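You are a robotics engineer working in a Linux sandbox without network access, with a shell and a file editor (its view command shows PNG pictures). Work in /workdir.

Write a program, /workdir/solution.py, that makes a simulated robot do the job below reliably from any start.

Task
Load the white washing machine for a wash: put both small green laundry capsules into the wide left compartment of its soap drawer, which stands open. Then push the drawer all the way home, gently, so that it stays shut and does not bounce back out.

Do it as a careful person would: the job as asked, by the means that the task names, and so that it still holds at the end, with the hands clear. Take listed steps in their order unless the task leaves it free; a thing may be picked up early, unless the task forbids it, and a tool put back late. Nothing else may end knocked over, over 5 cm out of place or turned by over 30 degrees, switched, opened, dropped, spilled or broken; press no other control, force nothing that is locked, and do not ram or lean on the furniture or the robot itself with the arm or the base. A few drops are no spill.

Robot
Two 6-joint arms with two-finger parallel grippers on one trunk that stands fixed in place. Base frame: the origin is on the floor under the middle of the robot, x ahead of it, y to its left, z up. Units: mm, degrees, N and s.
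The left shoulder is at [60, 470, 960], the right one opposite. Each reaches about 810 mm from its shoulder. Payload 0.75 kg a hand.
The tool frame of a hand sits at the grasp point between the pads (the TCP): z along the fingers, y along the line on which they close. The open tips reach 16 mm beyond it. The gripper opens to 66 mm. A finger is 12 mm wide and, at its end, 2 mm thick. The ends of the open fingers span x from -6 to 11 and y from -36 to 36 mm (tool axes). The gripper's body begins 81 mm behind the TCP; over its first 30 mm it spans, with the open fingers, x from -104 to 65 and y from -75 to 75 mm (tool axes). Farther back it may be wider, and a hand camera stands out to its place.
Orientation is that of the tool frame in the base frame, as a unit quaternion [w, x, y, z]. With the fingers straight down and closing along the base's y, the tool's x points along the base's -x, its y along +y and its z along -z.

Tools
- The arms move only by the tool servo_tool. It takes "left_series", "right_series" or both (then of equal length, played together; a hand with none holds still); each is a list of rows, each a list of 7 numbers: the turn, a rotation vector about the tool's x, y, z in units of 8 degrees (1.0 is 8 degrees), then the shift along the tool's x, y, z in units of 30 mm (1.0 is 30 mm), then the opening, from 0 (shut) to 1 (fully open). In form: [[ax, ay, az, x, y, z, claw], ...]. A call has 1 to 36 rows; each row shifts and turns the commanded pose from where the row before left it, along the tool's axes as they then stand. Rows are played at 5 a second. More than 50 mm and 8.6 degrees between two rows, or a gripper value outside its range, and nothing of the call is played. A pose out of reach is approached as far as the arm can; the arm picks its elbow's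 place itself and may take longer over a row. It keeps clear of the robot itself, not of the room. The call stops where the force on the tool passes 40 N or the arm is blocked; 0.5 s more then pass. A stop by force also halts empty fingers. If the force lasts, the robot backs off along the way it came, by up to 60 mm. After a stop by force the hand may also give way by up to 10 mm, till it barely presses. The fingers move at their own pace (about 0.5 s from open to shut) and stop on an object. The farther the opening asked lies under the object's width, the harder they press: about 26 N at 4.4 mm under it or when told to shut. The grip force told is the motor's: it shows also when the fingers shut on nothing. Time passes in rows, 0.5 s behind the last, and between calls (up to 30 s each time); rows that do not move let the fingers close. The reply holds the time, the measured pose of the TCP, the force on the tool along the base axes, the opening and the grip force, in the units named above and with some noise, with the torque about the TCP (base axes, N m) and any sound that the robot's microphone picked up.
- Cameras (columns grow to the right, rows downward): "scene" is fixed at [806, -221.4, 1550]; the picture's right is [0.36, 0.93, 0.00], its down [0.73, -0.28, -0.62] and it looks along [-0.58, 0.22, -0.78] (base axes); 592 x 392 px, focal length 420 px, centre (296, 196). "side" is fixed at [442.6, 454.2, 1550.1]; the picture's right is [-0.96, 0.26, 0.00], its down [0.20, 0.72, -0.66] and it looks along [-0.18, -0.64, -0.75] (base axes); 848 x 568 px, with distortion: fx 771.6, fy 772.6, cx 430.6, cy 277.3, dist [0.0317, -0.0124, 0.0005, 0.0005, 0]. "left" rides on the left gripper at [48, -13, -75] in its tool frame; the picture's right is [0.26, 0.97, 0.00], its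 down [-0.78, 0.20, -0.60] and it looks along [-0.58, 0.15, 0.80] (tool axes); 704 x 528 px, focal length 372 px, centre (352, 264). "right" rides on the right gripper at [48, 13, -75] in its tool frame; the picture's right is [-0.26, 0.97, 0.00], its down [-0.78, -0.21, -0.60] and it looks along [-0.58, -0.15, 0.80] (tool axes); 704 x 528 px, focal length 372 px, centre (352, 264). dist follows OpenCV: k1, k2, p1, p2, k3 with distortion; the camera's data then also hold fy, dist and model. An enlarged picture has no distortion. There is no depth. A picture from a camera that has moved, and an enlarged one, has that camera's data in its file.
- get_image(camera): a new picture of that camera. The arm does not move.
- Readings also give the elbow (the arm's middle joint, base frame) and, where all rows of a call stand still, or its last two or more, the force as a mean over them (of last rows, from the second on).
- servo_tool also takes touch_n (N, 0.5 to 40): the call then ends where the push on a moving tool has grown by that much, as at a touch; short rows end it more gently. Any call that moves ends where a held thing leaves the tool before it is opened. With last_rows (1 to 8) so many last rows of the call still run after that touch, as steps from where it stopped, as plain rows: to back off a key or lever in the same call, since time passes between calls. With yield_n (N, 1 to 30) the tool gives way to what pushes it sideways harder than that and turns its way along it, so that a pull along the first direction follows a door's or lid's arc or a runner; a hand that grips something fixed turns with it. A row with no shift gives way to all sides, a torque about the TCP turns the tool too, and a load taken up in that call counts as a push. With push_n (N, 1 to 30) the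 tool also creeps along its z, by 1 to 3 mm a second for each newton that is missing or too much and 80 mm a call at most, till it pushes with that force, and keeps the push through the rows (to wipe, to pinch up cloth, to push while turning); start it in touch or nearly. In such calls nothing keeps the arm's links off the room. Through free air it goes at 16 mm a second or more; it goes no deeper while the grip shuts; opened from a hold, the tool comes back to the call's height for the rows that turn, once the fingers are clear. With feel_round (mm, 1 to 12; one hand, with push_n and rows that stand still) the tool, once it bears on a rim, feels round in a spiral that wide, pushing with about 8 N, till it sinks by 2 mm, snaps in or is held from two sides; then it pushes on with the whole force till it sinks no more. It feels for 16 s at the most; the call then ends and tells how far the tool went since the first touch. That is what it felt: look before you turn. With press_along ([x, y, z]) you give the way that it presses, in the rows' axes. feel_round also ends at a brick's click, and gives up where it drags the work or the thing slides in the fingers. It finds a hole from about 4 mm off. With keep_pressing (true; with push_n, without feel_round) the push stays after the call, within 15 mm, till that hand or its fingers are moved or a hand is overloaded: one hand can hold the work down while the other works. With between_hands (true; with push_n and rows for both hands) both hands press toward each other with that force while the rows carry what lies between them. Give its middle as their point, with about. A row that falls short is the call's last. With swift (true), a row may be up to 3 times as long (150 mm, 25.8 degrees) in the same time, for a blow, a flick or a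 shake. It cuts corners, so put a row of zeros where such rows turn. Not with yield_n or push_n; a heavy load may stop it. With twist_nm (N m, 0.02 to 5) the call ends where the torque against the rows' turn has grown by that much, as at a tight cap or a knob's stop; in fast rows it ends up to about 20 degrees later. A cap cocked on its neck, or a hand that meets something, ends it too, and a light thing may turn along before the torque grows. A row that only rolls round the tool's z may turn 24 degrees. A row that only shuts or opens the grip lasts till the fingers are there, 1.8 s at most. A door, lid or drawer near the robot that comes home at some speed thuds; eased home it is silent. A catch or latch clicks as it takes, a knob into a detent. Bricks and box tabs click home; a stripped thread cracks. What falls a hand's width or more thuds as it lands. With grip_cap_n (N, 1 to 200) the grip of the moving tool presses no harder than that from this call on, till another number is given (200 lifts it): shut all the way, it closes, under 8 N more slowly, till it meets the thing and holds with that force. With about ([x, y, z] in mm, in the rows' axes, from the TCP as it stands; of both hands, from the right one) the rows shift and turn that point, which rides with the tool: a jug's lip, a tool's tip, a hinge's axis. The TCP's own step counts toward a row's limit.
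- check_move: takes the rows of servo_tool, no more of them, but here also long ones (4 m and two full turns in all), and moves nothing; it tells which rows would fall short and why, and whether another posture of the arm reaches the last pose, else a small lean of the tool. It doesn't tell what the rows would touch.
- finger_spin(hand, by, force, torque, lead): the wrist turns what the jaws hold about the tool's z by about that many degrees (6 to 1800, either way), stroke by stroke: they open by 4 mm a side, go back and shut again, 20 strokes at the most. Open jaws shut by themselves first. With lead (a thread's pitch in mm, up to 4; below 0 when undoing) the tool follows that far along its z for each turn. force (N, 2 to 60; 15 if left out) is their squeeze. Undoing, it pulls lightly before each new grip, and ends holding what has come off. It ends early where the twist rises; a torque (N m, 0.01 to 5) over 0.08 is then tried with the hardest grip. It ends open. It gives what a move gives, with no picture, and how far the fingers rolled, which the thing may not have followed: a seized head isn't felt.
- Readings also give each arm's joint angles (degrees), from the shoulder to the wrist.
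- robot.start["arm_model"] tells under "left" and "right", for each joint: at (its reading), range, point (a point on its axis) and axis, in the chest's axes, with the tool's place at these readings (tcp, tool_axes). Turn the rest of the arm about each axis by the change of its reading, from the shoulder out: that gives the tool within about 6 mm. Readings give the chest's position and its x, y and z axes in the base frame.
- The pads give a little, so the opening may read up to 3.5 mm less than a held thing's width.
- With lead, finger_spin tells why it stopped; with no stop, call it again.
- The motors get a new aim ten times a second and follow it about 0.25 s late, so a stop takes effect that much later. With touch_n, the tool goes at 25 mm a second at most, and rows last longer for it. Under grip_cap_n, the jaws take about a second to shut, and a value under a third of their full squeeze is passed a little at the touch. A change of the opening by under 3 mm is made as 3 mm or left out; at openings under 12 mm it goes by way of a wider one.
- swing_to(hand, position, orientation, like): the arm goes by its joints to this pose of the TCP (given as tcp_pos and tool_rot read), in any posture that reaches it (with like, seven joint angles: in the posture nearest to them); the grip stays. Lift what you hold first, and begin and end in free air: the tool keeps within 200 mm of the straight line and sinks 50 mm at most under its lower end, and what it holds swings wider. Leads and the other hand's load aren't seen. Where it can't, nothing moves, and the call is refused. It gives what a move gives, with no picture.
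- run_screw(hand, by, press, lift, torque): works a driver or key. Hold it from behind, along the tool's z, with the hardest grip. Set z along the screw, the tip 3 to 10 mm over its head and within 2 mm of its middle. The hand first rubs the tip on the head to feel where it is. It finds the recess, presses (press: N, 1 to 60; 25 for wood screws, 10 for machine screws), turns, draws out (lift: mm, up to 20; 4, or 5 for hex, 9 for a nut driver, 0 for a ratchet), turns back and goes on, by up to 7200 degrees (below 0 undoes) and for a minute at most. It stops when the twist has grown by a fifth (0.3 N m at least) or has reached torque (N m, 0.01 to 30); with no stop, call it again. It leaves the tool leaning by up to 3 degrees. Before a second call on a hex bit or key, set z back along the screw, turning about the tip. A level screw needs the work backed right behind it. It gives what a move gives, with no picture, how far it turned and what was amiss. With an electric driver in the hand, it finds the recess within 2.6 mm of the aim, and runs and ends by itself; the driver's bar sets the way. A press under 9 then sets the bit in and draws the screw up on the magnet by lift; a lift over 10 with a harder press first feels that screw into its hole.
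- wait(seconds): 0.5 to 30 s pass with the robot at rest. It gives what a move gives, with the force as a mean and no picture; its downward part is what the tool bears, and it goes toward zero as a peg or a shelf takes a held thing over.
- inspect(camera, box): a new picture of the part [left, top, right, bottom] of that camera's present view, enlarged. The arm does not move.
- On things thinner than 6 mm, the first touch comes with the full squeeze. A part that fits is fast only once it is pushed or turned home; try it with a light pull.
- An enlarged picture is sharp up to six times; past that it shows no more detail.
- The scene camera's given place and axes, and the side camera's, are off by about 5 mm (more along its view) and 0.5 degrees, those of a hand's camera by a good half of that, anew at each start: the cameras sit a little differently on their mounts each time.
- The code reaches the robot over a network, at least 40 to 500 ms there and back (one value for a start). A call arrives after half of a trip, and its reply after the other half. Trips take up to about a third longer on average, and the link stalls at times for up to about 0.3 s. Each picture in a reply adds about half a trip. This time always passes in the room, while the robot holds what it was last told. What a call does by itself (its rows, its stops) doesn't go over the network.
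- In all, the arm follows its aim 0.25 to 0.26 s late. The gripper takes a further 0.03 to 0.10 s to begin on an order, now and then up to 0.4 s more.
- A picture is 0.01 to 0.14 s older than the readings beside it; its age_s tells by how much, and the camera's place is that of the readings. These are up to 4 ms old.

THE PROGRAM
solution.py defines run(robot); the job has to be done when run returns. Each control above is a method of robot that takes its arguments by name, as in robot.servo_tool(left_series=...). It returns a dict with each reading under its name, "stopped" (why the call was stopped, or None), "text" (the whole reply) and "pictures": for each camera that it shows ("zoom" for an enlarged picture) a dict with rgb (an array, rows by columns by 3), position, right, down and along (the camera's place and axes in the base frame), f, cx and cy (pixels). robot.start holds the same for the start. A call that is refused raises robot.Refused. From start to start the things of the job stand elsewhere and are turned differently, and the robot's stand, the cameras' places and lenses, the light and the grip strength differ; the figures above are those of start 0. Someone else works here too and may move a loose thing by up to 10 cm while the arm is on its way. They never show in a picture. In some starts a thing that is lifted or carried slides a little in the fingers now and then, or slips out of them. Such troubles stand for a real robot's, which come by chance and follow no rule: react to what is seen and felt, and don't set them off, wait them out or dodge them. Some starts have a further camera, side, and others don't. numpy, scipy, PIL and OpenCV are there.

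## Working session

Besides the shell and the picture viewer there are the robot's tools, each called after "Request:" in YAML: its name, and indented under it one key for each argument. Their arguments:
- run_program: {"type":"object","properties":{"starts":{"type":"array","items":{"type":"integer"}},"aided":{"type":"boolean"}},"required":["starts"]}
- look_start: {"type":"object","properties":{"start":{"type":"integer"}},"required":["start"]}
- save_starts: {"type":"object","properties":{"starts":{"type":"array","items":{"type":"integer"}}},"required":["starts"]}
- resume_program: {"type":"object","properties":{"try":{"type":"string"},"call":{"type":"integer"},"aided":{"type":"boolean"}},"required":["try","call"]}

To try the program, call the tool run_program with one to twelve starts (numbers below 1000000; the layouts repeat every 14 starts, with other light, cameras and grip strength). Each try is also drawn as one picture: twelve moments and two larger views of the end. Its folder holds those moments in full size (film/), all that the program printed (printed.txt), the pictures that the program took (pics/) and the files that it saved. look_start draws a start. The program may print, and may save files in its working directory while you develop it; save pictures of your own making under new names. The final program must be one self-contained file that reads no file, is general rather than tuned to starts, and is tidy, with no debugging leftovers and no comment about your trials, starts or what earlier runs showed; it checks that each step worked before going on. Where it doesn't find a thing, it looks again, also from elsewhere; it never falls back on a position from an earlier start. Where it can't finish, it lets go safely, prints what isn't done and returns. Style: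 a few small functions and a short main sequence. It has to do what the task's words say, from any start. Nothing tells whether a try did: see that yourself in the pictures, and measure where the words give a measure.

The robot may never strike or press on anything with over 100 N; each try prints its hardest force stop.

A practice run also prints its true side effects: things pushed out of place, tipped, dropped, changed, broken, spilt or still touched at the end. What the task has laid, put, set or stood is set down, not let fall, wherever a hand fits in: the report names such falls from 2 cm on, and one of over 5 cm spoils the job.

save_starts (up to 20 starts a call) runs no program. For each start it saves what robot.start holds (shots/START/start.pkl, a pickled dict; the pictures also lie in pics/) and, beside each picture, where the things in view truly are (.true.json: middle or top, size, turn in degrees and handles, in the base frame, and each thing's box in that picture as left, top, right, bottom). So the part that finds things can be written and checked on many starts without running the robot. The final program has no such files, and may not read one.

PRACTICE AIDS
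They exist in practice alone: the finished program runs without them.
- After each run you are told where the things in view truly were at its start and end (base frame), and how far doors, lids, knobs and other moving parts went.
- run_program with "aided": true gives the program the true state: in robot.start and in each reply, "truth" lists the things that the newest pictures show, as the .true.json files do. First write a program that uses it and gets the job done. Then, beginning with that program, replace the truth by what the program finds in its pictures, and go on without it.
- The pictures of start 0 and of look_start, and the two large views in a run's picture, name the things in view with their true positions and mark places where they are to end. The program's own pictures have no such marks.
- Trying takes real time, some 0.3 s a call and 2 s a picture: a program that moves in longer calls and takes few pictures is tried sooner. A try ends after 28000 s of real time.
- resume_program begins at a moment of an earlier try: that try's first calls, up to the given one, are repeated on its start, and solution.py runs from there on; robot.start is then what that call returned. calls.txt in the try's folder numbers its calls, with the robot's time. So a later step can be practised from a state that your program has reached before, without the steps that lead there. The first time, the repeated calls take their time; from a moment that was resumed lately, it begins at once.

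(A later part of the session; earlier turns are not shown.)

View /workdir/v/a.png

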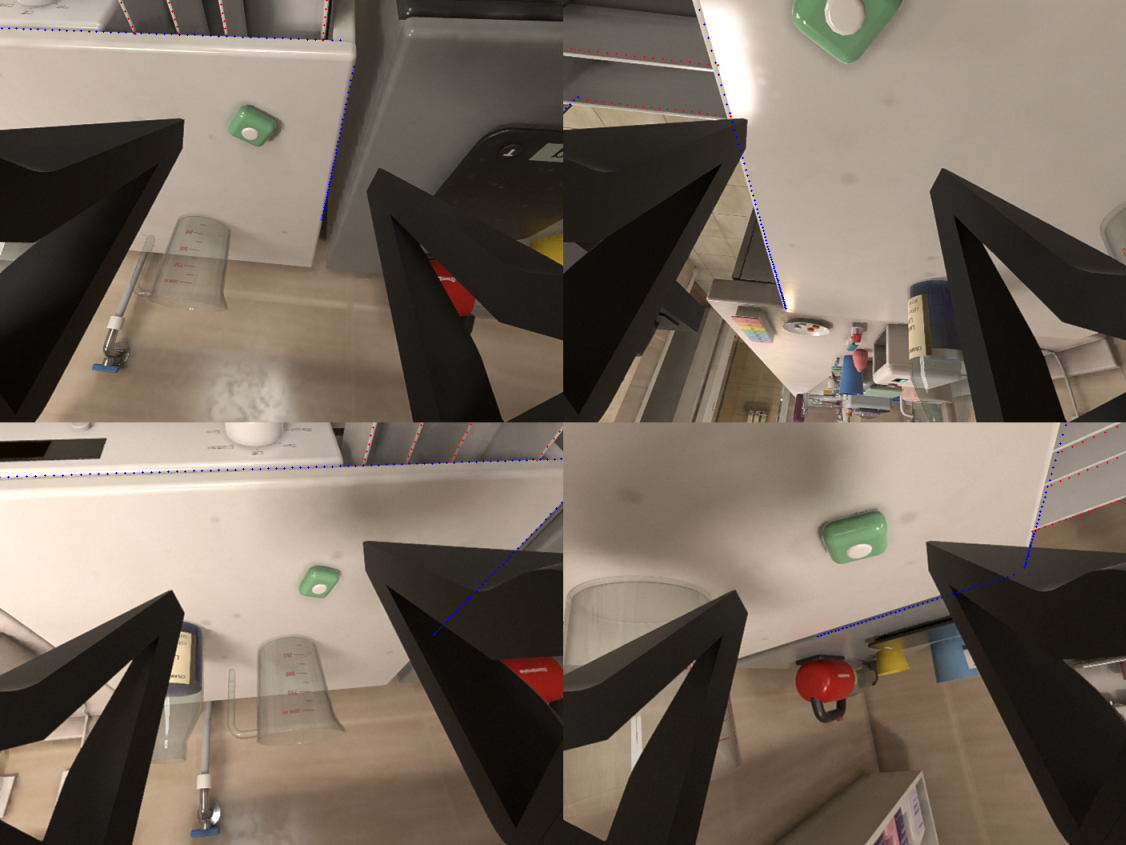

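```bash
cd /workdir && wc -l see.py act.py && cat see.py
```

```text
  346 see.py
  509 act.py
  855 total
"""Loads two laundry capsules into the washer's soap drawer and eases the drawer shut.

Places are kept in the machine's frame (mm, degrees): the origin is on the floor under the front
edge of its top, in line with the middle of the wide compartment; x points into the machine, z up.
"""
import itertools
from collections import namedtuple
from contextlib import suppress

import cv2
import numpy as np
from numpy.linalg import inv, norm
from scipy.ndimage import maximum_filter
from scipy.spatial.transform import Rotation

# The washer. The drawer's parts are given as they lie when it is shut.
TOP_Z, RIM_Z, DIVIDER_Z, FLOOR_Z = 850.0, 814.2, 812.3, 741.0
TOP = np.array([[0, -528, 826], [560, 70, TOP_Z]])
PANEL = np.array([[-2.6, -146, 728], [17.5, 66.7, 824]])
TRAY = np.array([[19.3, -128.1, FLOOR_Z], [220, 42.9, RIM_Z]])
DIVIDERS_Y = (-42.9, -86.9)
EDGE_RADIUS, FULLY_OPEN = 6.0, 200.0

# The loose things: half sizes of a capsule, and (radius, height) outlines of what stands by.
CAPSULE, CAPSULE_RADIUS = np.array([20.0, 18.0, 8.6]), 6.9
JUG = ((48, 0), (57, 143))
BOTTLE = ((36, 0), (36, 105), (17, 155), (17, 170))

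# Outline edges of one open finger in the tool frame; the other is its mirror image.
FINGER_EDGES = (((8.5, 33.1, 16.4), (-2.3, 33.1, 16.3)), ((-2.3, 33.1, 16.3), (-20.6, 38.1, -35)),
                ((8.3, 37.5, 12), (13.8, 49, -15)))

# The hand, in the tool frame: the pads' middle, their lowest corner, and balls that cover it.
PINCH, FINGERTIP, TIP_CORNER = np.array([[3, 0, 10], [3, 0, 16.4], [8.5, 0, 16.4]])
HAND_BALLS = np.array([[3, side * y, z, radius] for side in (-1, 1)
                       for y, z, radius in ((35, 8, 8), (42, -15, 15), (50, -50, 28), (50, -100, 36))]
                      + [[55, 0, -80, 24], [-85, 0, -118, 42], [0, 0, -150, 48], [0, 0, -210, 50]])
WIDEST, GRIP_FORCE = 66.0, 10.0

# The arm: its joints among the readings, how far friction lets each lag, and the wrist's reach.
JOINTS, FRICTION_LAG = [0, 1, 3, 4, 5, 6], np.array([0.14, 1.08, 0.58, 0.16, 0.4, 0.2])
WRIST, EASY_REACH, FULL_REACH = 200.0, 570.0, 597.0
CARRY_Z, MIDDLE_X = TOP_Z + 42, -83.0
MARGIN = 40.0  # The gap sought between hand and obstacles; it has room for the jug's handle.
HANDOVER_COST, ATTEMPTS = 7, 14

Belief = namedtuple("Belief", "values doubt")
Capsule = namedtuple("Capsule", "centre yaw certainty")
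Grasp = namedtuple("Grasp", "cost tool")
X, Y, Z = np.eye(3)
ALONG_DRAWER = np.eye(9)[6]  # Among an arm's errors: the machine's shift along x.


# ---------------------------------------------------------------- geometry

def pose(at=(0, 0, 0), turn=(0, 0, 0)):
    """A 4 x 4 pose from a place and a rotation vector."""
    matrix = np.eye(4)
    matrix[:3, :3], matrix[:3, 3] = cv2.Rodrigues(np.radians(np.array(turn, float)))[0], at
    return matrix


def apply(matrix, points):
    return points @ matrix[:3, :3].T + matrix[:3, 3]


def turn_of(rotation):
    return Rotation.from_matrix(rotation).as_rotvec(degrees=True)


def unit(vectors):
    return vectors / (norm(vectors, axis=-1, keepdims=True) + 1e-9)


def level(degrees):
    """Level unit vectors with these headings."""
    angle = np.radians(degrees)
    return np.stack([np.cos(angle), np.sin(angle), 0 * angle], -1)


def grid(xs, ys, z):
    return np.stack(np.meshgrid(xs, ys, [z], indexing="ij"), -1)[:, :, 0].astype(float)


def spread(*deviations):
    return np.diag(np.square(deviations))


def refine(misfit, values, prior, tolerance, weight):
    """One robust Gauss-Newton step from the values, given a prior belief; returns the new belief."""
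    errors, trust = misfit(values), inv(prior.doubt)
    slopes = np.array([(misfit(values + step) - errors) / 0.01 for step in 0.01 * np.eye(len(values))])
    weighted = slopes * weight / (tolerance ** 2 + errors ** 2)
    doubt = inv(weighted @ slopes.T + trust)
    return Belief(values - doubt @ (weighted @ errors + trust @ (values - prior.values)), doubt)


# ---------------------------------------------------------------- pictures

def camera_pose(picture):
    axes = Rotation.from_matrix(np.transpose([picture[k] for k in ("right", "down", "along")]))
    return pose(picture["position"], axes.as_rotvec(degrees=True))


class View:
    """A picture, the maps made from it, and its camera's pose."""

    def __init__(self, picture):
        self.camera, self.f = camera_pose(picture), picture["f"]
        self.centre = np.array([picture["cx"], picture["cy"]]) - 0.5
        rgb = np.array(picture["rgb"], np.float32)
        if "dist" in picture:
            lens, ideal = (np.array([[self.f, 0, self.centre[0]], [0, fy, self.centre[1]], [0, 0, 1]])
                           for fy in (picture["fy"], self.f))
            rgb = cv2.undistort(rgb, lens, np.array(picture["dist"], float), None, ideal)
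        self.shade = cv2.GaussianBlur(np.log(rgb.mean(2) + 20), (0, 0), 0.8)
        red, green, blue = cv2.split(cv2.GaussianBlur(rgb, (0, 0), 0.8))
        self.green = (green - np.maximum(red, blue)) / (np.maximum(green, 30) + 12)
        self.dark = cv2.dilate(np.float32(np.maximum(red, green) < 48), np.ones((7, 7)))
        dy, dx = np.gradient(self.shade)
        tensor = cv2.GaussianBlur(np.dstack([dy * dy - dx * dx, -2 * dx * dy, dx * dx + dy * dy]), (0, 0), 1.5)
        self.grain = tensor[..., :2] / (tensor[..., 2:] + 0.008 ** 2)

    @property
    def eye(self):
        return self.camera[:3, 3]

    def pixels(self, points, camera=None):
        local = apply(inv(self.camera if camera is None else camera), points)
        return self.centre + self.f * local[..., :2] / np.maximum(local[..., 2:], 1)

    def rays(self, pixels):
        return np.insert((pixels - self.centre) / self.f, 2, 1, axis=-1) @ self.camera[:3, :3].T

    def shows(self, pixels, margin=4):
        return ((pixels > margin) & (pixels < np.array(self.shade.shape[::-1]) - 1 - margin)).all(-1)

    @staticmethod
    def read(image, pixels):
        return cv2.remap(image, np.float32(np.clip(pixels, -9, 9999)), None, cv2.INTER_LINEAR)

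    def agreement(self, points, directions):
        """How well the picture's edges run along each row of model points (0 for none, up to 1)."""
        pixels = self.pixels(points)
        u, v = np.moveaxis(unit(self.pixels(points + directions) - pixels), -1, 0)
        grain = self.read(self.grain, pixels)
        return (grain[..., 0] * (u * u - v * v) + grain[..., 1] * 2 * u * v).mean(-1)


# ---------------------------------------------------------------- edge models

Edges = namedtuple("Edges", "points directions ridge sliding")


def sample_lines(lines, spacing):
    """Edge samples along lines (from, to, is a bright ridge, slides with the drawer)."""
    parts = []
    for start, end, ridge, sliding in lines:
        span = np.subtract(end, start)
        points = np.linspace(start, end, int(norm(span) / spacing) + 4)[1:-1]
        parts.append((points, *(np.array([each] * len(points)) for each in (unit(span), ridge, sliding))))
    return Edges(*map(np.concatenate, zip(*parts)))


def box_outline(box, eye):
    """The lines along which a box with rounded edges stands out, seen from the eye."""
    core = box + [[EDGE_RADIUS], [-EDGE_RADIUS]]
    for axis, i, j, side in itertools.product(range(3), (0, 1), (0, 1), (-1, 1)):
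        u, v = (axis + 1) % 3, (axis + 2) % 3
        ends = core.copy()
        ends[:, u], ends[:, v] = core[i, u], core[j, v]
        across = side * unit(np.cross(eye - ends[0], np.eye(3)[axis]))
        normal = side * unit(np.cross(eye - ends[0] - EDGE_RADIUS * across, np.eye(3)[axis]))
        if normal[u] * (i - 0.5) > 0 and normal[v] * (j - 0.5) > 0:
            yield ends + EDGE_RADIUS * normal


def hidden_by(box, points, eye):
    crossings = (box[:, None] - points) / (eye - points + 1e-9)
    return crossings.min(0).max(1).clip(0) < crossings.max(0).min(1).clip(max=1)


def machine_edges(eye, opening):
    """The edges of the washer's top and its drawer that can be seen from the eye."""
    panel, tray = PANEL - opening * X, TRAY - opening * X
    (front, right, _), (_, left, _) = tray
    walls = [(left, RIM_Z), (right, RIM_Z)] + [(y, DIVIDER_Z) for y in DIVIDERS_Y]
    lines = [((front + 10, y, z), (30, y, z), True, False) for y, z in walls]
    lines.append(((front, right + 10, RIM_Z), (front, left - 10, RIM_Z), True, True))
    lines += [(a, b, False, True) for a, b in box_outline(panel, eye)]
    lines += [(a, np.minimum(b, (300, 999, 999)), False, False) for a, b in box_outline(TOP, eye)
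              if a[0] < 20 and b[1] > 0 and b[2] == a[2]]
    edges = sample_lines(lines, 7)
    solids = [box + [[3], [-3]] for box in (TOP, panel, tray, TOP + [[20, 0, -800], [0, 0, -10]])]
    seen = ~np.any([hidden_by(box, edges.points, eye) for box in solids], 0)
    return Edges(*(part[seen] for part in edges))


def match_edges(view, edges, camera, reach):
    """For each edge sample: the nearest fitting pixel across it, its normal and a weight."""
    pixels = view.pixels(edges.points, camera)
    along = unit(view.pixels(edges.points + edges.directions, camera) - pixels)
    across, offsets = along @ [[0, 1], [-1, 0]], np.arange(-reach, reach + 0.1, 0.5 + (reach > 12))
    probes = pixels[:, None] + offsets[:, None] * across[:, None]
    width = np.where(edges.ridge, np.maximum(1.8, 2 * view.f / norm(edges.points - camera[:3, 3], axis=1)), 1)
    before, middle, after = (sum(view.read(view.shade, probes + (side * width[:, None] * across + k * along)[:, None])
                                 for k in (-2, 0, 2)) / 3 for side in (-1, 0, 1))
    ridge = 1.5 * (middle - np.maximum(before, after)) + 0.25 * (2 * middle - before - after)
    strength = np.where(edges.ridge[:, None], ridge, abs(before - after)) * view.shows(probes)
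    best = np.arange(len(pixels)), (strength * np.exp(-(offsets / reach) ** 2)).argmax(1)
    return probes[best], across, np.clip((strength[best] - 0.04) / 0.12, 0, 1) * (abs(offsets[best[1]]) < reach - 0.6)


def fit_edges(view, model, camera_for, prior, reaches, start=None):
    """Fits values that place the camera, the last of them the drawer's opening, to a model's edges.

    Returns the new belief and how many edge samples agree with it.
    """
    values = prior.values if start is None else start
    for reach in reaches:
        opening, camera = values[-1], camera_for(values)
        edges = model(camera[:3, 3], opening)
        found, across, weight = match_edges(view, edges, camera, reach)

        def misfit(trial):
            points = edges.points - np.outer(edges.sliding, X) * (trial[-1] - opening)
            return ((view.pixels(points, camera_for(trial)) - found) * across).sum(1)

        for _ in range(2):
            values, doubt = refine(misfit, values, prior, max(reach / 5, 0.8), 0.15 * weight)
    return Belief(values, doubt), weight[abs(misfit(values)) < 1.2].sum()


# ---------------------------------------------------------------- finding things

def align(view, machine, opening, tilt_doubt=0.4):
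    """Fits a view to the washer: its camera's pose in the machine's frame, the opening, and their support."""
    rough, middle = inv(machine) @ view.camera, pose((-80, -40, RIM_Z))

    def camera_for(values):
        return middle @ pose(values[:3], values[3:6]) @ inv(middle) @ rough

    prior = Belief(np.r_[np.zeros(6), opening], spread(15, 15, 5, tilt_doubt, tilt_doubt, 3, 10))
    fit, support = fit_edges(view, machine_edges, camera_for, prior, np.array([18, 14, 10, 7, 5, 5]) * view.f / 900)
    return camera_for(fit.values), fit.values[-1], support


def aligned(views, machine, opening):
    """Those of the fixed cameras' views that could be brought into the machine's frame."""
    for view in views:
        view.camera, _, support = align(view, machine, opening)
        if support > 60:
            yield view


def machine_guesses(view):
    """The likeliest poses of the machine in the base frame, from the drawer's edges in one view."""
    places, guesses = grid(np.arange(320, 650, 6), np.arange(-400, 480, 6), 0), []
    edges = Edges(*(part[::2] for part in machine_edges(view.eye - places.mean((0, 1)), 0.9 * FULLY_OPEN)))
    for yaw in (-12, -6, 0, 6, 12):
        turned = pose(turn=yaw * Z)
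        scores = view.agreement(places.reshape(-1, 1, 3) + apply(turned, edges.points),
                                apply(turned, edges.directions)).reshape(places.shape[:2])
        peaks = scores == maximum_filter(scores, 5)
        guesses += [(score, (*place, yaw)) for score, place in zip(scores[peaks], places[peaks])]
    return [pose(guess[:3], guess[3] * Z) for _, guess in sorted(guesses, reverse=True)[:6]]


def find_machine(views, tilt_doubt):
    """The machine's pose in the base frame and the drawer's opening, or None."""
    fits = [(*align(view, guess, 0.9 * FULLY_OPEN, tilt_doubt), view)
            for view in views for guess in machine_guesses(view)]
    camera, opening, support, view = max(fits, key=lambda fit: fit[2])
    if support < 110:
        return None
    found = view.camera @ inv(camera)
    return pose(apply(found, RIM_Z * Z) * (1, 1, 0), turn_of(found[:3, :3]) * Z), opening


def fit_capsule(view, outline, guess):
    """Fits a lying capsule to the lines that touch its outline in the picture."""
    outward = level(np.arange(0, 360, 7.5))[:, :2]
    touching = outline[(outline @ outward.T).argmax(0)] + 0.25 * outward
    free = view.shows(touching, 2) & (view.read(view.dark, (touching + 2 * outward)[None])[0] < 0.5)
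    normals = unit(np.cross(view.rays(touching + outward @ [[0, 1], [-1, 0]]), view.rays(touching)))
    millimetres_per_pixel = norm(guess - view.eye) / view.f

    def misfit(values):
        axes = np.array([level(values[3]), level(values[3] + 90), Z])
        extent = abs(normals @ axes.T) @ (CAPSULE - CAPSULE_RADIUS) + CAPSULE_RADIUS
        return normals @ (values[:3] - view.eye) + extent

    fits, tolerance = [], 0.4 + 0.5 * millimetres_per_pixel
    for yaw in range(0, 180, 30):
        values, _ = prior = Belief(np.r_[guess, yaw], spread(99, 99, 4, 999))
        for scale in (8, 4, 2, 1, 1, 1):
            values, _ = refine(misfit, values, prior, scale * tolerance, 0.2 * free)
        fits.append((np.mean(free / (1 + (misfit(values) / tolerance) ** 2)), *values))
    certainty, *centre, yaw = max(fits)
    return Capsule(np.array(centre), yaw, certainty)


def find_capsules(view):
    """The capsules that a view shows on the machine's top."""
    blobs = cv2.morphologyEx(np.uint8(view.green > 0.1), cv2.MORPH_CLOSE, np.ones((5, 5)))
    count, labels, stats, middles = cv2.connectedComponentsWithStats(blobs)
    capsules = []
    for label, ray in zip(range(1, count), view.rays(middles[1:])):
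        depth = (TOP_Z + CAPSULE[2] - view.eye[2]) / min(ray[2], -1e-3)
        guess, size = view.eye + depth * ray, stats[label, cv2.CC_STAT_AREA] * (depth / view.f) ** 2
        if 250 < size < 5000 and np.all((guess > TOP[0] - 5)[:2] & (guess < TOP[1] + 100)[:2]):
            blob = labels == label
            outline = np.argwhere(blob & (view.green > 0.5 * np.percentile(view.green[blob], 70)))[:, ::-1]
            capsules.append(fit_capsule(view, outline, guess))
    return [capsule for capsule in capsules if capsule.certainty > 0.3]


def capsules_in(views):
    """Each capsule once, as its surest view shows it."""
    capsules = []
    for capsule in sorted((each for view in views for each in find_capsules(view)), key=lambda c: -c.certainty):
        if all(norm((capsule.centre - other.centre)[:2]) > 32 for other in capsules):
            capsules.append(capsule)
    return capsules


def find_upright(views, outline):
    """The place on the top where a round, upright thing with this outline fits the views best."""
    places = grid(np.arange(50, 500, 5), np.arange(TOP[0, 1] + 45, TOP[1, 1] - 40, 5), TOP_Z)
    total, feet, around = 0, places.reshape(-1, 1, 3), np.arange(0, 360, 20)
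    radii, heights = np.transpose(outline)
    up = np.linspace(heights[0], heights[-1], 14)[1:-1, None]
    wide, wider = np.interp(up, heights, radii), np.interp(up + 1, heights, radii)
    rings = [(feet + radii[k] * level(around) + heights[k] * Z, level(around + 90)) for k in (0, -1)]
    for view in views:
        side = unit(np.cross(feet - view.eye, Z))
        flanks = [(feet + sign * wide * side + up * Z, sign * (wider - wide) * side + Z) for sign in (-1, 1)]
        scores = np.mean([view.agreement(*part) for part in flanks + rings], 0).reshape(places.shape[:2])
        total += maximum_filter(scores, 3).clip(0) ** 2
    return feet[total.argmax(), 0]


def find_obstacles(views):
    """The jug and the bottle as upright cylinders: rows of x, y, radius and top."""
    return np.array([[*find_upright(views, outline)[:2], np.max(outline, 0)[0] + 6, TOP_Z + outline[-1][1]]
                     for outline in (JUG, BOTTLE)])
```

```bash
cd /workdir && cat act.py
```

```text
def green_in_compartment(view, opening):
    """The green spots on the wide compartment's floor, one for every 4 square millimetres."""
    spots = grid(np.arange(TRAY[0, 0] - opening, 26, 2), np.arange(-44, 45, 2), FLOOR_Z + 12)
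    return spots[view.read(view.green, view.pixels(spots)) > 0.1]


def drawer_opening(view):
    """How far the drawer stands out, in a view of the washer's front."""
    def agreement(opening):
        edges = machine_edges(view.eye, opening)
        return view.agreement(edges.points[None, edges.sliding], edges.directions[edges.sliding])[0]

    return max(np.arange(0, FULLY_OPEN, 2), key=agreement)


# ---------------------------------------------------------------- the arms

class Setback(Exception):
    """A step did not work."""


def aim(at, heading, tilt=0.0, lean=0.0, point=(0, 0, 0)):
    """A hand's pose with this point of it at a place: fingers down, but tilted towards the heading
    and leant towards the back of the machine."""
    return pose(at, -lean * Y) @ pose(turn=heading * Z) @ pose(turn=(180 - tilt) * Y) @ pose(np.negative(point))


def drawn_back(tool, distance):
    return tool @ pose(-distance * Z)


def raised(tool, height):
    return pose(height * Z) @ tool


def gap_between(start, end):
    """The distance and the angle from one pose to another."""
    return norm((end - start)[:3, 3]), norm(turn_of(start[:3, :3].T @ end[:3, :3]))


def blend(start, end, part):
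    return pose(part * (end - start)[:3, 3]) @ start @ pose(turn=part * turn_of(start[:3, :3].T @ end[:3, :3]))


def between(start, end, step, turn=4.0):
    """Evenly spaced poses from the start, which is left out, to the end."""
    count = int(max(np.divide(gap_between(start, end), (step, turn)))) + 1
    return [blend(start, end, k / count) for k in range(1, count + 1)]


class Arm:
    """One arm. From its camera it learns its errors: how far each joint is off its reading, and the
    machine off its supposed place. The drawer's opening is kept with them, as the last value."""

    def __init__(self, robot, side):
        start, model = robot.start, robot.start["arm_model"][side]
        self.robot, self.side, self.sign = robot, side, 1 if side == "left" else -1
        self.zero, self.limits, self.pivots, self.axes = (np.array(model[key])[JOINTS]
                                                          for key in ("at", "range", "point", "axis"))
        self.hand = pose(model["tcp"], turn_of(np.transpose(model["tool_axes"])))
        self.chest = pose(start["chest position"], turn_of(np.transpose(start["chest axes"])))
        self.machine, self.lag, self.claw, self.calibrated = np.eye(4), np.zeros(6), 1.0, False
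        self.errors = Belief(np.zeros(9), spread(1.2, 1.2, 1.2, 3, 3, 3, 7, 7, 2.5))
        self.note(start)
        self.lens = self.mount = inv(self.forward(self.joints)[0]) @ camera_pose(start["pictures"][side])

    @property
    def frame(self):
        return pose((*self.errors.values[6:8], 0)) @ inv(self.machine)

    @property
    def opening(self):
        return self.errors.values[-1]

    @property
    def tool(self):
        return self.tool_for(self.errors.values)

    @property
    def shoulder(self):
        return apply(self.frame @ self.chest, self.pivots[1])

    @property
    def holding(self):
        return self.claw == 0 and self.width > 8

    def tool_for(self, errors):
        return pose((*errors[6:8], 0)) @ inv(self.machine) @ self.forward(self.joints + errors[:6])[0]

    def forward(self, joints):
        """The tool's pose in the base frame, and how it changes with each joint."""
        link, hinges = self.chest, []
        for pivot, axis, angle in zip(self.pivots, self.axes, joints - self.zero):
            hinges.append((apply(link, pivot), link[:3, :3] @ axis))
            link = link @ pose(pivot, angle * axis) @ pose(-pivot)
        tool, (pivots, axes) = link @ self.hand, np.swapaxes(hinges, 0, 1)
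        return tool, np.hstack([np.radians(np.cross(axes, tool[:3, 3] - pivots)), axes])

    def solve(self, goal, joints):
        """The joint angles near the given ones for a pose in the base frame."""
        for _ in range(20):
            tool, slopes = self.forward(joints)
            error = np.r_[(goal - tool)[:3, 3], turn_of(goal[:3, :3] @ tool[:3, :3].T)]
            if norm(error) < 0.02:
                break
            change = np.linalg.solve(slopes @ slopes.T + 0.003 * np.eye(6), slopes @ error)
            joints = np.clip(joints + change / max(1, abs(change).max() / 10), *self.limits.T)
        return joints

    def stretch(self, tool):
        return norm(drawn_back(tool, WRIST)[:3, 3] - self.shoulder)

    def within_reach(self, tool):
        """The pose, drawn towards the shoulder as far as is needed to reach it."""
        while self.stretch(tool) > EASY_REACH:
            tool = pose(5 * unit(self.shoulder - tool[:3, 3]) * (1, 1, 0)) @ tool
        return tool

    def note(self, reply):
        at, turn, angles, self.width = (reply[f"{self.side}_{key}"]
                                        for key in ("tcp_pos", "tool_rot", "joint angles", "grip_width"))
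        reading = pose(at, Rotation.from_quat(np.roll(turn, -1)).as_rotvec(degrees=True))
        self.joints, self.clicked = self.solve(reading, np.array(angles)[JOINTS]), "click" in reply["text"]

    def play(self, steps, **options):
        """Plays relative steps; tells why they were stopped, if they were."""
        rows = [np.r_[turn_of(step[:3, :3]) / 8, step[:3, 3] / 30, self.claw].tolist() for step in steps]
        for first in range(0, len(rows), 36):
            reply = self.robot.servo_tool(**{f"{self.side}_series": rows[first:first + 36]}, **options)
            self.note(reply)
            if reply["stopped"]:
                return reply["stopped"]
        return None

    def move(self, *goals, step=20.0):
        """Goes straight from goal to goal and eases to a halt, leading each joint by its friction's lag."""
        path = [self.tool]
        for goal in goals:
            path += between(path[-1], goal, step)
        path[-1:] = [blend(*path[-2:], part) for part in (0.55, 0.85, 1)]
        joints, lag, offsets = self.joints, self.lag, self.errors.values[:6]
        commands = [self.forward(joints + lag)[0]]
        for waypoint in path[1:]:
            change = self.solve(inv(self.frame) @ waypoint, joints + offsets) - offsets - joints
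            joints, lag = joints + change, np.clip(lag + 8 * change, -FRICTION_LAG, FRICTION_LAG)
            commands += between(commands[-1], self.forward(joints + lag)[0], 45, 8)
        stopped = self.play([inv(before) @ after for before, after in zip(commands, commands[1:])])
        self.lag = np.zeros(6) if stopped else np.clip(lag + joints - self.joints, -FRICTION_LAG, FRICTION_LAG)
        if stopped:
            raise Setback(f"the {self.side} arm was stopped ({stopped})")

    def settle(self, *goals, step=20.0, tolerance=6.0):
        """Moves, and makes up for what it falls short of the last goal."""
        self.move(*goals, step=step)
        for _ in range(2):
            if gap_between(self.tool, goals[-1])[0] > tolerance:
                self.move(goals[-1], step=step)

    def grip(self, width, force=GRIP_FORCE):
        self.claw = min(width / WIDEST, 1.0)
        self.play([np.eye(4)] * 2, grip_cap_n=force)

    def rise(self, z):
        self.move(raised(self.tool, max(z - self.tool[2, 3], 0)), step=10)

    def park(self):
        self.move(self.frame @ aim((300, 380 * self.sign, 1050), -20 * self.sign))

    def look(self):
        view = View(self.robot.get_image(camera=self.side)["pictures"][self.side])
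        self.joints = self.solve(view.camera @ inv(self.lens), self.joints)
        view.camera = self.tool @ self.mount
        return view

    def find_fingers(self, view):
        """Learns where the camera sits on the hand from the open fingers in its picture."""
        def mount_for(values):
            return self.lens @ pose(values[:3], values[3:6])

        edges = sample_lines([(*(np.array(edge) * (1, sign, 1)), False, False)
                              for edge in FINGER_EDGES for sign in (-1, 1)], 2)
        prior = Belief(np.zeros(7), spread(3, 3, 3, 0.3, 0.3, 0.3, 1))
        self.mount = mount_for(fit_edges(view, lambda *_: edges, mount_for, prior, (25, 20, 14, 10, 7, 5, 4))[0].values)

    def best_fit(self, view, starts, reaches):
        """The errors that fit the washer's edges best, tried from each of these values, and their support."""
        prior = Belief(self.errors.values, self.errors.doubt + spread(*[0.15] * 6, 0, 0, 1))
        fits = (fit_edges(view, machine_edges, lambda errors: self.tool_for(errors) @ self.mount,
                          prior, reaches, start) for start in starts)
        return max(fits, key=lambda fit: fit[1])

    def search_errors(self, view):
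        """Fits errors that are still unknown: over the wrist's turns, along the drawer, then close by."""
        turns = [(0, 0, 0, roll, pitch, 0, 0, 0, 0) for roll, pitch in itertools.product((-4, 0, 4), repeat=2)]
        errors, _ = self.best_fit(view, self.errors.values + turns, (24, 18, 14, 10, 7, 5))
        errors, _ = self.best_fit(view, errors.values + np.outer(range(-36, 37, 6), ALONG_DRAWER), (12, 9, 7, 5, 4))
        for seed in range(3):
            nearby = np.random.default_rng(seed).multivariate_normal(errors.values, 16 * errors.doubt, 10)
            errors, support = self.best_fit(view, [errors.values, *nearby], (7, 5, 4, 4))
        return errors, support

    def find_self(self, view):
        """Learns the errors from the washer's edges in a view; tells whether it saw enough of them."""
        if self.calibrated:
            starts = self.errors.values + np.outer((-5, 0, 5), ALONG_DRAWER)
            errors, support = self.best_fit(view, starts, (12, 9, 7, 5, 4))
        else:
            self.find_fingers(view)
            errors, support = self.search_errors(view)
        enough = support > (35 if self.calibrated else 100)
        if enough:
            self.errors, self.calibrated = errors, True
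        view.camera = self.tool @ self.mount
        return enough


# ---------------------------------------------------------------- planning

def clearance(tools, obstacles):
    """The least gap between the hand, in any of these poses, and the obstacles."""
    balls = np.vstack([apply(tool, HAND_BALLS[:, :3]) for tool in tools])[:, None]
    aside = norm(balls[..., :2] - obstacles[:, :2], axis=-1) - obstacles[:, 2]
    gaps = np.hypot(aside.clip(0), (balls[..., 2] - obstacles[:, 3]).clip(0))
    return (gaps.min(1, initial=999) - np.tile(HAND_BALLS[:, 3], len(tools))).min()


def overlook(arm):
    """The pose for looking into the wide compartment or, for a first look, at the whole drawer."""
    return aim((-95, 28 * arm.sign if arm.calibrated else 68 * arm.sign - 40, 1005), -90 * arm.sign)


def edge_of_top(arm):
    return arm.within_reach(aim((55, 0, CARRY_Z), -55 * arm.sign, 25, point=PINCH))


def in_compartment(arm, x, z):
    """The pose for a capsule at this place, with the hand leaning clear of the compartment's ends."""
    return aim((x, -6 * arm.sign, z), -90 * arm.sign, 8, np.clip(0.6 * (x - MIDDLE_X), -14, 14), PINCH)


def pushing(arm, x, z=806.0):
    """The pose for the fingertips at the drawer's front; the hand leans back as the top's edge nears."""
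    return aim((x, -25, z), -90 * arm.sign, 0, np.interp(x, (-190, -60), (20, 40)), FINGERTIP)


def grasp_pose(centre, heading, tilt):
    """The pose that has a capsule between the pads, with the fingertips just off the top."""
    tool = aim(centre, heading, tilt, point=PINCH)
    return raised(tool, centre[2] - 6.5 - apply(tool, TIP_CORNER)[2])


def plan_grasp(arm, capsule, obstacles, current=None):
    """The arm's best way to take a capsule, by preference near its current pose; or none, at infinite cost."""
    bearing, choices = np.degrees(np.arctan2(*(capsule.centre - arm.shoulder)[1::-1])), []
    for swing, tilt in itertools.product(range(-68, 69, 4), range(18, 55, 4)):
        tool, skew = grasp_pose(capsule.centre, bearing + swing, tilt), (bearing + swing - capsule.yaw + 45) % 90 - 45
        stretch = arm.stretch(tool)
        if stretch < FULL_REACH:
            turn = 0 if current is None else gap_between(current, tool)[1]
            burdens = skew / 8, swing / 40, (tilt - 28) / 14, max(stretch - EASY_REACH, 0) / 12, turn / 20
            choices.append(Grasp(norm(burdens) ** 2, tool))
    best = Grasp(np.inf, None)
    for cost, tool in sorted(choices, key=lambda grasp: grasp.cost):
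        if cost > best.cost:
            break
        gap = clearance([tool, drawn_back(tool, 90), *between(drawn_back(tool, 45), edge_of_top(arm), 60, 30)],
                        obstacles)
        cost += (max(MARGIN - gap, 0) / 10) ** 2
        if gap > 0 and cost < best.cost:
            best = Grasp(cost, tool)
    return best


def easiest(arm, found):
    """The cost of the arm's easiest grasp among capsules and their obstacles, and that pair."""
    return min(((plan_grasp(arm, *each).cost, *each) for each in found),
               key=lambda choice: choice[0], default=(np.inf, None, None))


def plan_handover(giver, taker, obstacles):
    """The giver's pose for setting a capsule down on the top where the taker reaches it well."""
    middle, plans = (giver.shoulder + taker.shoulder) / 2, []
    for x, y in itertools.product((65, 95), middle[1] + np.arange(-120, 121, 40)):
        capsule = Capsule(np.array([x, min(y, TOP[1, 1] - 50), TOP_Z + CAPSULE[2] + 2]), 45, 1)
        give, take = (plan_grasp(arm, capsule, obstacles) for arm in (giver, taker))
        plans.append(Grasp(give.cost + take.cost + x / 100, give.tool))
    best = min(plans, key=lambda plan: plan.cost)
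    if best.cost == np.inf:
        raise Setback("there is no free place that both arms reach")
    return best.tool


# ---------------------------------------------------------------- the steps

def pick(arm, capsule, obstacles):
    """Closes in on a capsule, looking again at each stage, and grips it; returns the hand's pose."""
    grasp = plan_grasp(arm, capsule, obstacles).tool
    for distance in (90, 34, 34, 34, 34):
        arm.settle(drawn_back(grasp, distance))
        expected = capsule.centre
        capsule = min(find_capsules(arm.look()), key=lambda each: norm(each.centre - expected), default=None)
        if capsule is None or norm(capsule.centre - expected) > 30:
            raise Setback("a capsule was no longer where it had been seen")
        grasp = plan_grasp(arm, capsule, obstacles, arm.tool).tool
        if grasp is None:
            raise Setback("a capsule lies out of reach")
        if distance < 90 and max(gap_between(arm.tool, drawn_back(grasp, distance))) < 10:
            arm.settle(grasp, step=7)
            arm.grip(0)
            if arm.holding:
                return grasp
            raise Setback("the fingers missed a capsule")
    raise Setback("the hand did not line up with a capsule")


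def set_on_top(arm, spot):
    arm.settle(raised(spot, 35), step=15)
    arm.settle(spot, step=6, tolerance=4)
    arm.grip(WIDEST)
    arm.move(drawn_back(spot, 70), step=12)


def set_in_compartment(arm, green):
    """Sets the held capsule down in the end of the wide compartment that is freer of green."""
    ends = np.array([-60, TRAY[0, 0] - arm.opening + 53])
    crowding = (abs(green[:, :1] - ends) < 22).sum(0)
    x, bed = ends[crowding.argmin()], FLOOR_Z + 16 * (crowding.min() > 75)
    arm.settle(edge_of_top(arm), in_compartment(arm, x, CARRY_Z), step=15)
    arm.find_self(arm.look())
    for z in (RIM_Z + 15, bed + 19):
        arm.settle(in_compartment(arm, x, z), step=8, tolerance=4)
    if not arm.holding or arm.tool[2, 3] > RIM_Z - 15:
        raise Setback("a capsule did not get down into the compartment")
    arm.grip(arm.width + 14)
    arm.move(in_compartment(arm, x, CARRY_Z), step=10)


def press_till_click(arm, stride):
    """Presses the drawer stride by stride, once more after its catch clicks; tells whether that did.

    The strides slant towards the shoulder, where the joints' friction takes least of the force allowed.
    """
    step, caught = pose(arm.tool[:3, :3].T @ (1, 0.6 * arm.sign, 0.15) * stride), arm.clicked
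    for _ in range(int(60 / stride)):
        if arm.play([step]) or caught:
            break
        caught = arm.clicked
    return caught or arm.clicked


def push_drawer_home(arm, stride):
    """Eases the drawer in with shut fingers and presses it home; tells whether its catch clicked."""
    start = PANEL[0, 0] - arm.opening - 28
    arm.grip(0)
    arm.move(pushing(arm, start, 870))
    arm.settle(pushing(arm, start), step=10)
    arm.move(pushing(arm, -60), step=6)
    arm.move(pushing(arm, -14), step=3)
    caught = press_till_click(arm, stride)
    arm.move(pushing(arm, -45), pushing(arm, -70, 900))
    return caught


def looks_shut(arm):
    arm.grip(WIDEST)
    arm.move(aim((-130, -20, 930), -50 * arm.sign, 10))
    return drawer_opening(arm.look()) <= 10


# ---------------------------------------------------------------- the job

class Laundry:
    """The two arms and what is known of the washer.

    The placer is the arm nearer the drawer; the helper brings it capsules that lie beyond its reach.
    """

    def __init__(self, robot):
        self.robot, self.arms = robot, [Arm(robot, side) for side in ("left", "right")]
        self.placer = self.helper = self.active = self.arms[0]
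        self.green, self.loaded, self.picked_at = np.zeros((0, 3)), 0, None

    def fixed_views(self):
        return [View(self.robot.get_image(camera=name)["pictures"][name])
                for name in ("scene", "side") if name in self.robot.start["pictures"]]

    def hand_views(self):
        for arm in self.arms:
            for y in (260, 60):
                arm.move(arm.within_reach(aim((330, y * arm.sign, 1060), -80 * arm.sign)))
                yield arm.look()
            arm.park()

    def find_washer(self):
        for arm in self.arms:
            arm.park()
        found = find_machine(self.fixed_views(), 0.4) or find_machine(self.hand_views(), 3)
        if found is None:
            raise Setback("the washer's open drawer is not to be seen")
        for arm in self.arms:
            arm.machine, arm.errors.values[-1] = found
        self.placer, self.helper = sorted(self.arms, key=lambda arm: abs(arm.shoulder[1]))
        self.active = self.placer

    def look_at_drawer(self, arm):
        """Brings this arm over the drawer, with the other out of the way; returns its view from there."""
        if self.active is not arm:
            self.active.park()
        self.active = arm
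        for shift in (0, 30, -30):
            arm.move(arm.within_reach(pose((shift, shift * arm.sign, abs(shift))) @ overlook(arm)))
            view = arm.look()
            if arm.find_self(view):
                return view
        raise Setback(f"the {arm.side} hand's camera does not make out the drawer")

    def count_loaded(self):
        green = green_in_compartment(self.look_at_drawer(self.placer), self.placer.opening)
        self.loaded += len(green) > len(self.green) + 100
        self.green = green
        return self.loaded

    def survey(self, arm):
        """Looks over the top; returns each capsule on it with the obstacles to taking it."""
        views = []
        for glances in (((-50, 25), (-20 - 20 * arm.sign, 50), (-15, 25)), ((15, 25), (-32, 10), (-80, 25))):
            for heading, tilt in glances:
                arm.move(arm.within_reach(aim((-70, 130 * arm.sign - 100, 1020), heading * arm.sign, tilt)))
                views.append(arm.look())
                arm.find_self(views[-1])
            views += aligned(self.fixed_views(), arm.machine, arm.opening)
            if capsules := capsules_in(views):
                break
        obstacles = np.vstack([*([*each.centre[:2], 24, TOP_Z + 18] for each in capsules), find_obstacles(views)])
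        return [(capsule, np.delete(obstacles, index, 0)) for index, capsule in enumerate(capsules)]

    def choose(self):
        """The arm to use next, its capsule and the obstacles to it."""
        found = self.survey(self.placer)
        cost, *choice = easiest(self.placer, found)
        if cost < easiest(self.helper, found)[0] + HANDOVER_COST:
            return self.placer, *choice
        self.look_at_drawer(self.helper)
        cost, *choice = easiest(self.helper, self.survey(self.helper))
        if cost == np.inf:
            raise Setback("no capsule is to be seen within reach")
        return self.helper, *choice

    def fetch_capsule(self):
        """Brings a capsule into the compartment, or else within the placer's reach."""
        arm, capsule, obstacles = self.choose()
        spot = plan_handover(arm, self.placer, obstacles) if arm is self.helper else None
        self.picked_at = pick(arm, capsule, obstacles)
        arm.settle(arm.within_reach(raised(self.picked_at, 34)), step=8)
        if arm is self.helper:
            set_on_top(arm, spot)
        else:
            set_in_compartment(arm, self.green)

    def withdraw(self):
        """Lifts the working hand clear and opens it; a capsule still in it is first put back."""
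        arm = self.active
        if arm.holding:
            arm.rise(CARRY_Z + 10)
            if arm.tool[0, 3] < 0:
                arm.move(edge_of_top(arm), step=15)
            set_on_top(arm, raised(self.picked_at, 2))
        arm.rise(930)
        arm.grip(WIDEST)

    def load_capsules(self):
        for _ in range(ATTEMPTS):
            try:
                self.withdraw()
                if self.count_loaded() == 2:
                    return
                self.fetch_capsule()
            except Setback as setback:
                print(f"Trying again: {setback}.")
        raise Setback("the attempts at loading ran out")

    def shut_drawer(self):
        caught = False
        for stride in (2.5, 5, 10):
            try:
                caught |= push_drawer_home(self.placer, stride)
                if looks_shut(self.placer) and caught:
                    return
            except Setback as setback:
                print(f"Trying again: {setback}.")
                self.placer.move(pose(-30 * X) @ self.placer.tool)
                self.withdraw()
        raise Setback("its catch does not hold the drawer")


def run(robot):
    job = Laundry(robot)
    try:
        job.find_washer()
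        job.load_capsules()
        job.shut_drawer()
        print("Done: both capsules are in the wide compartment and the drawer is shut.")
    except (Setback, robot.Refused) as trouble:
        print(f"Not done: {2 - job.loaded} of the capsules still to load, the drawer still to shut ({trouble}).")
    with suppress(Setback, robot.Refused):
        job.withdraw()
        job.active.park()
```

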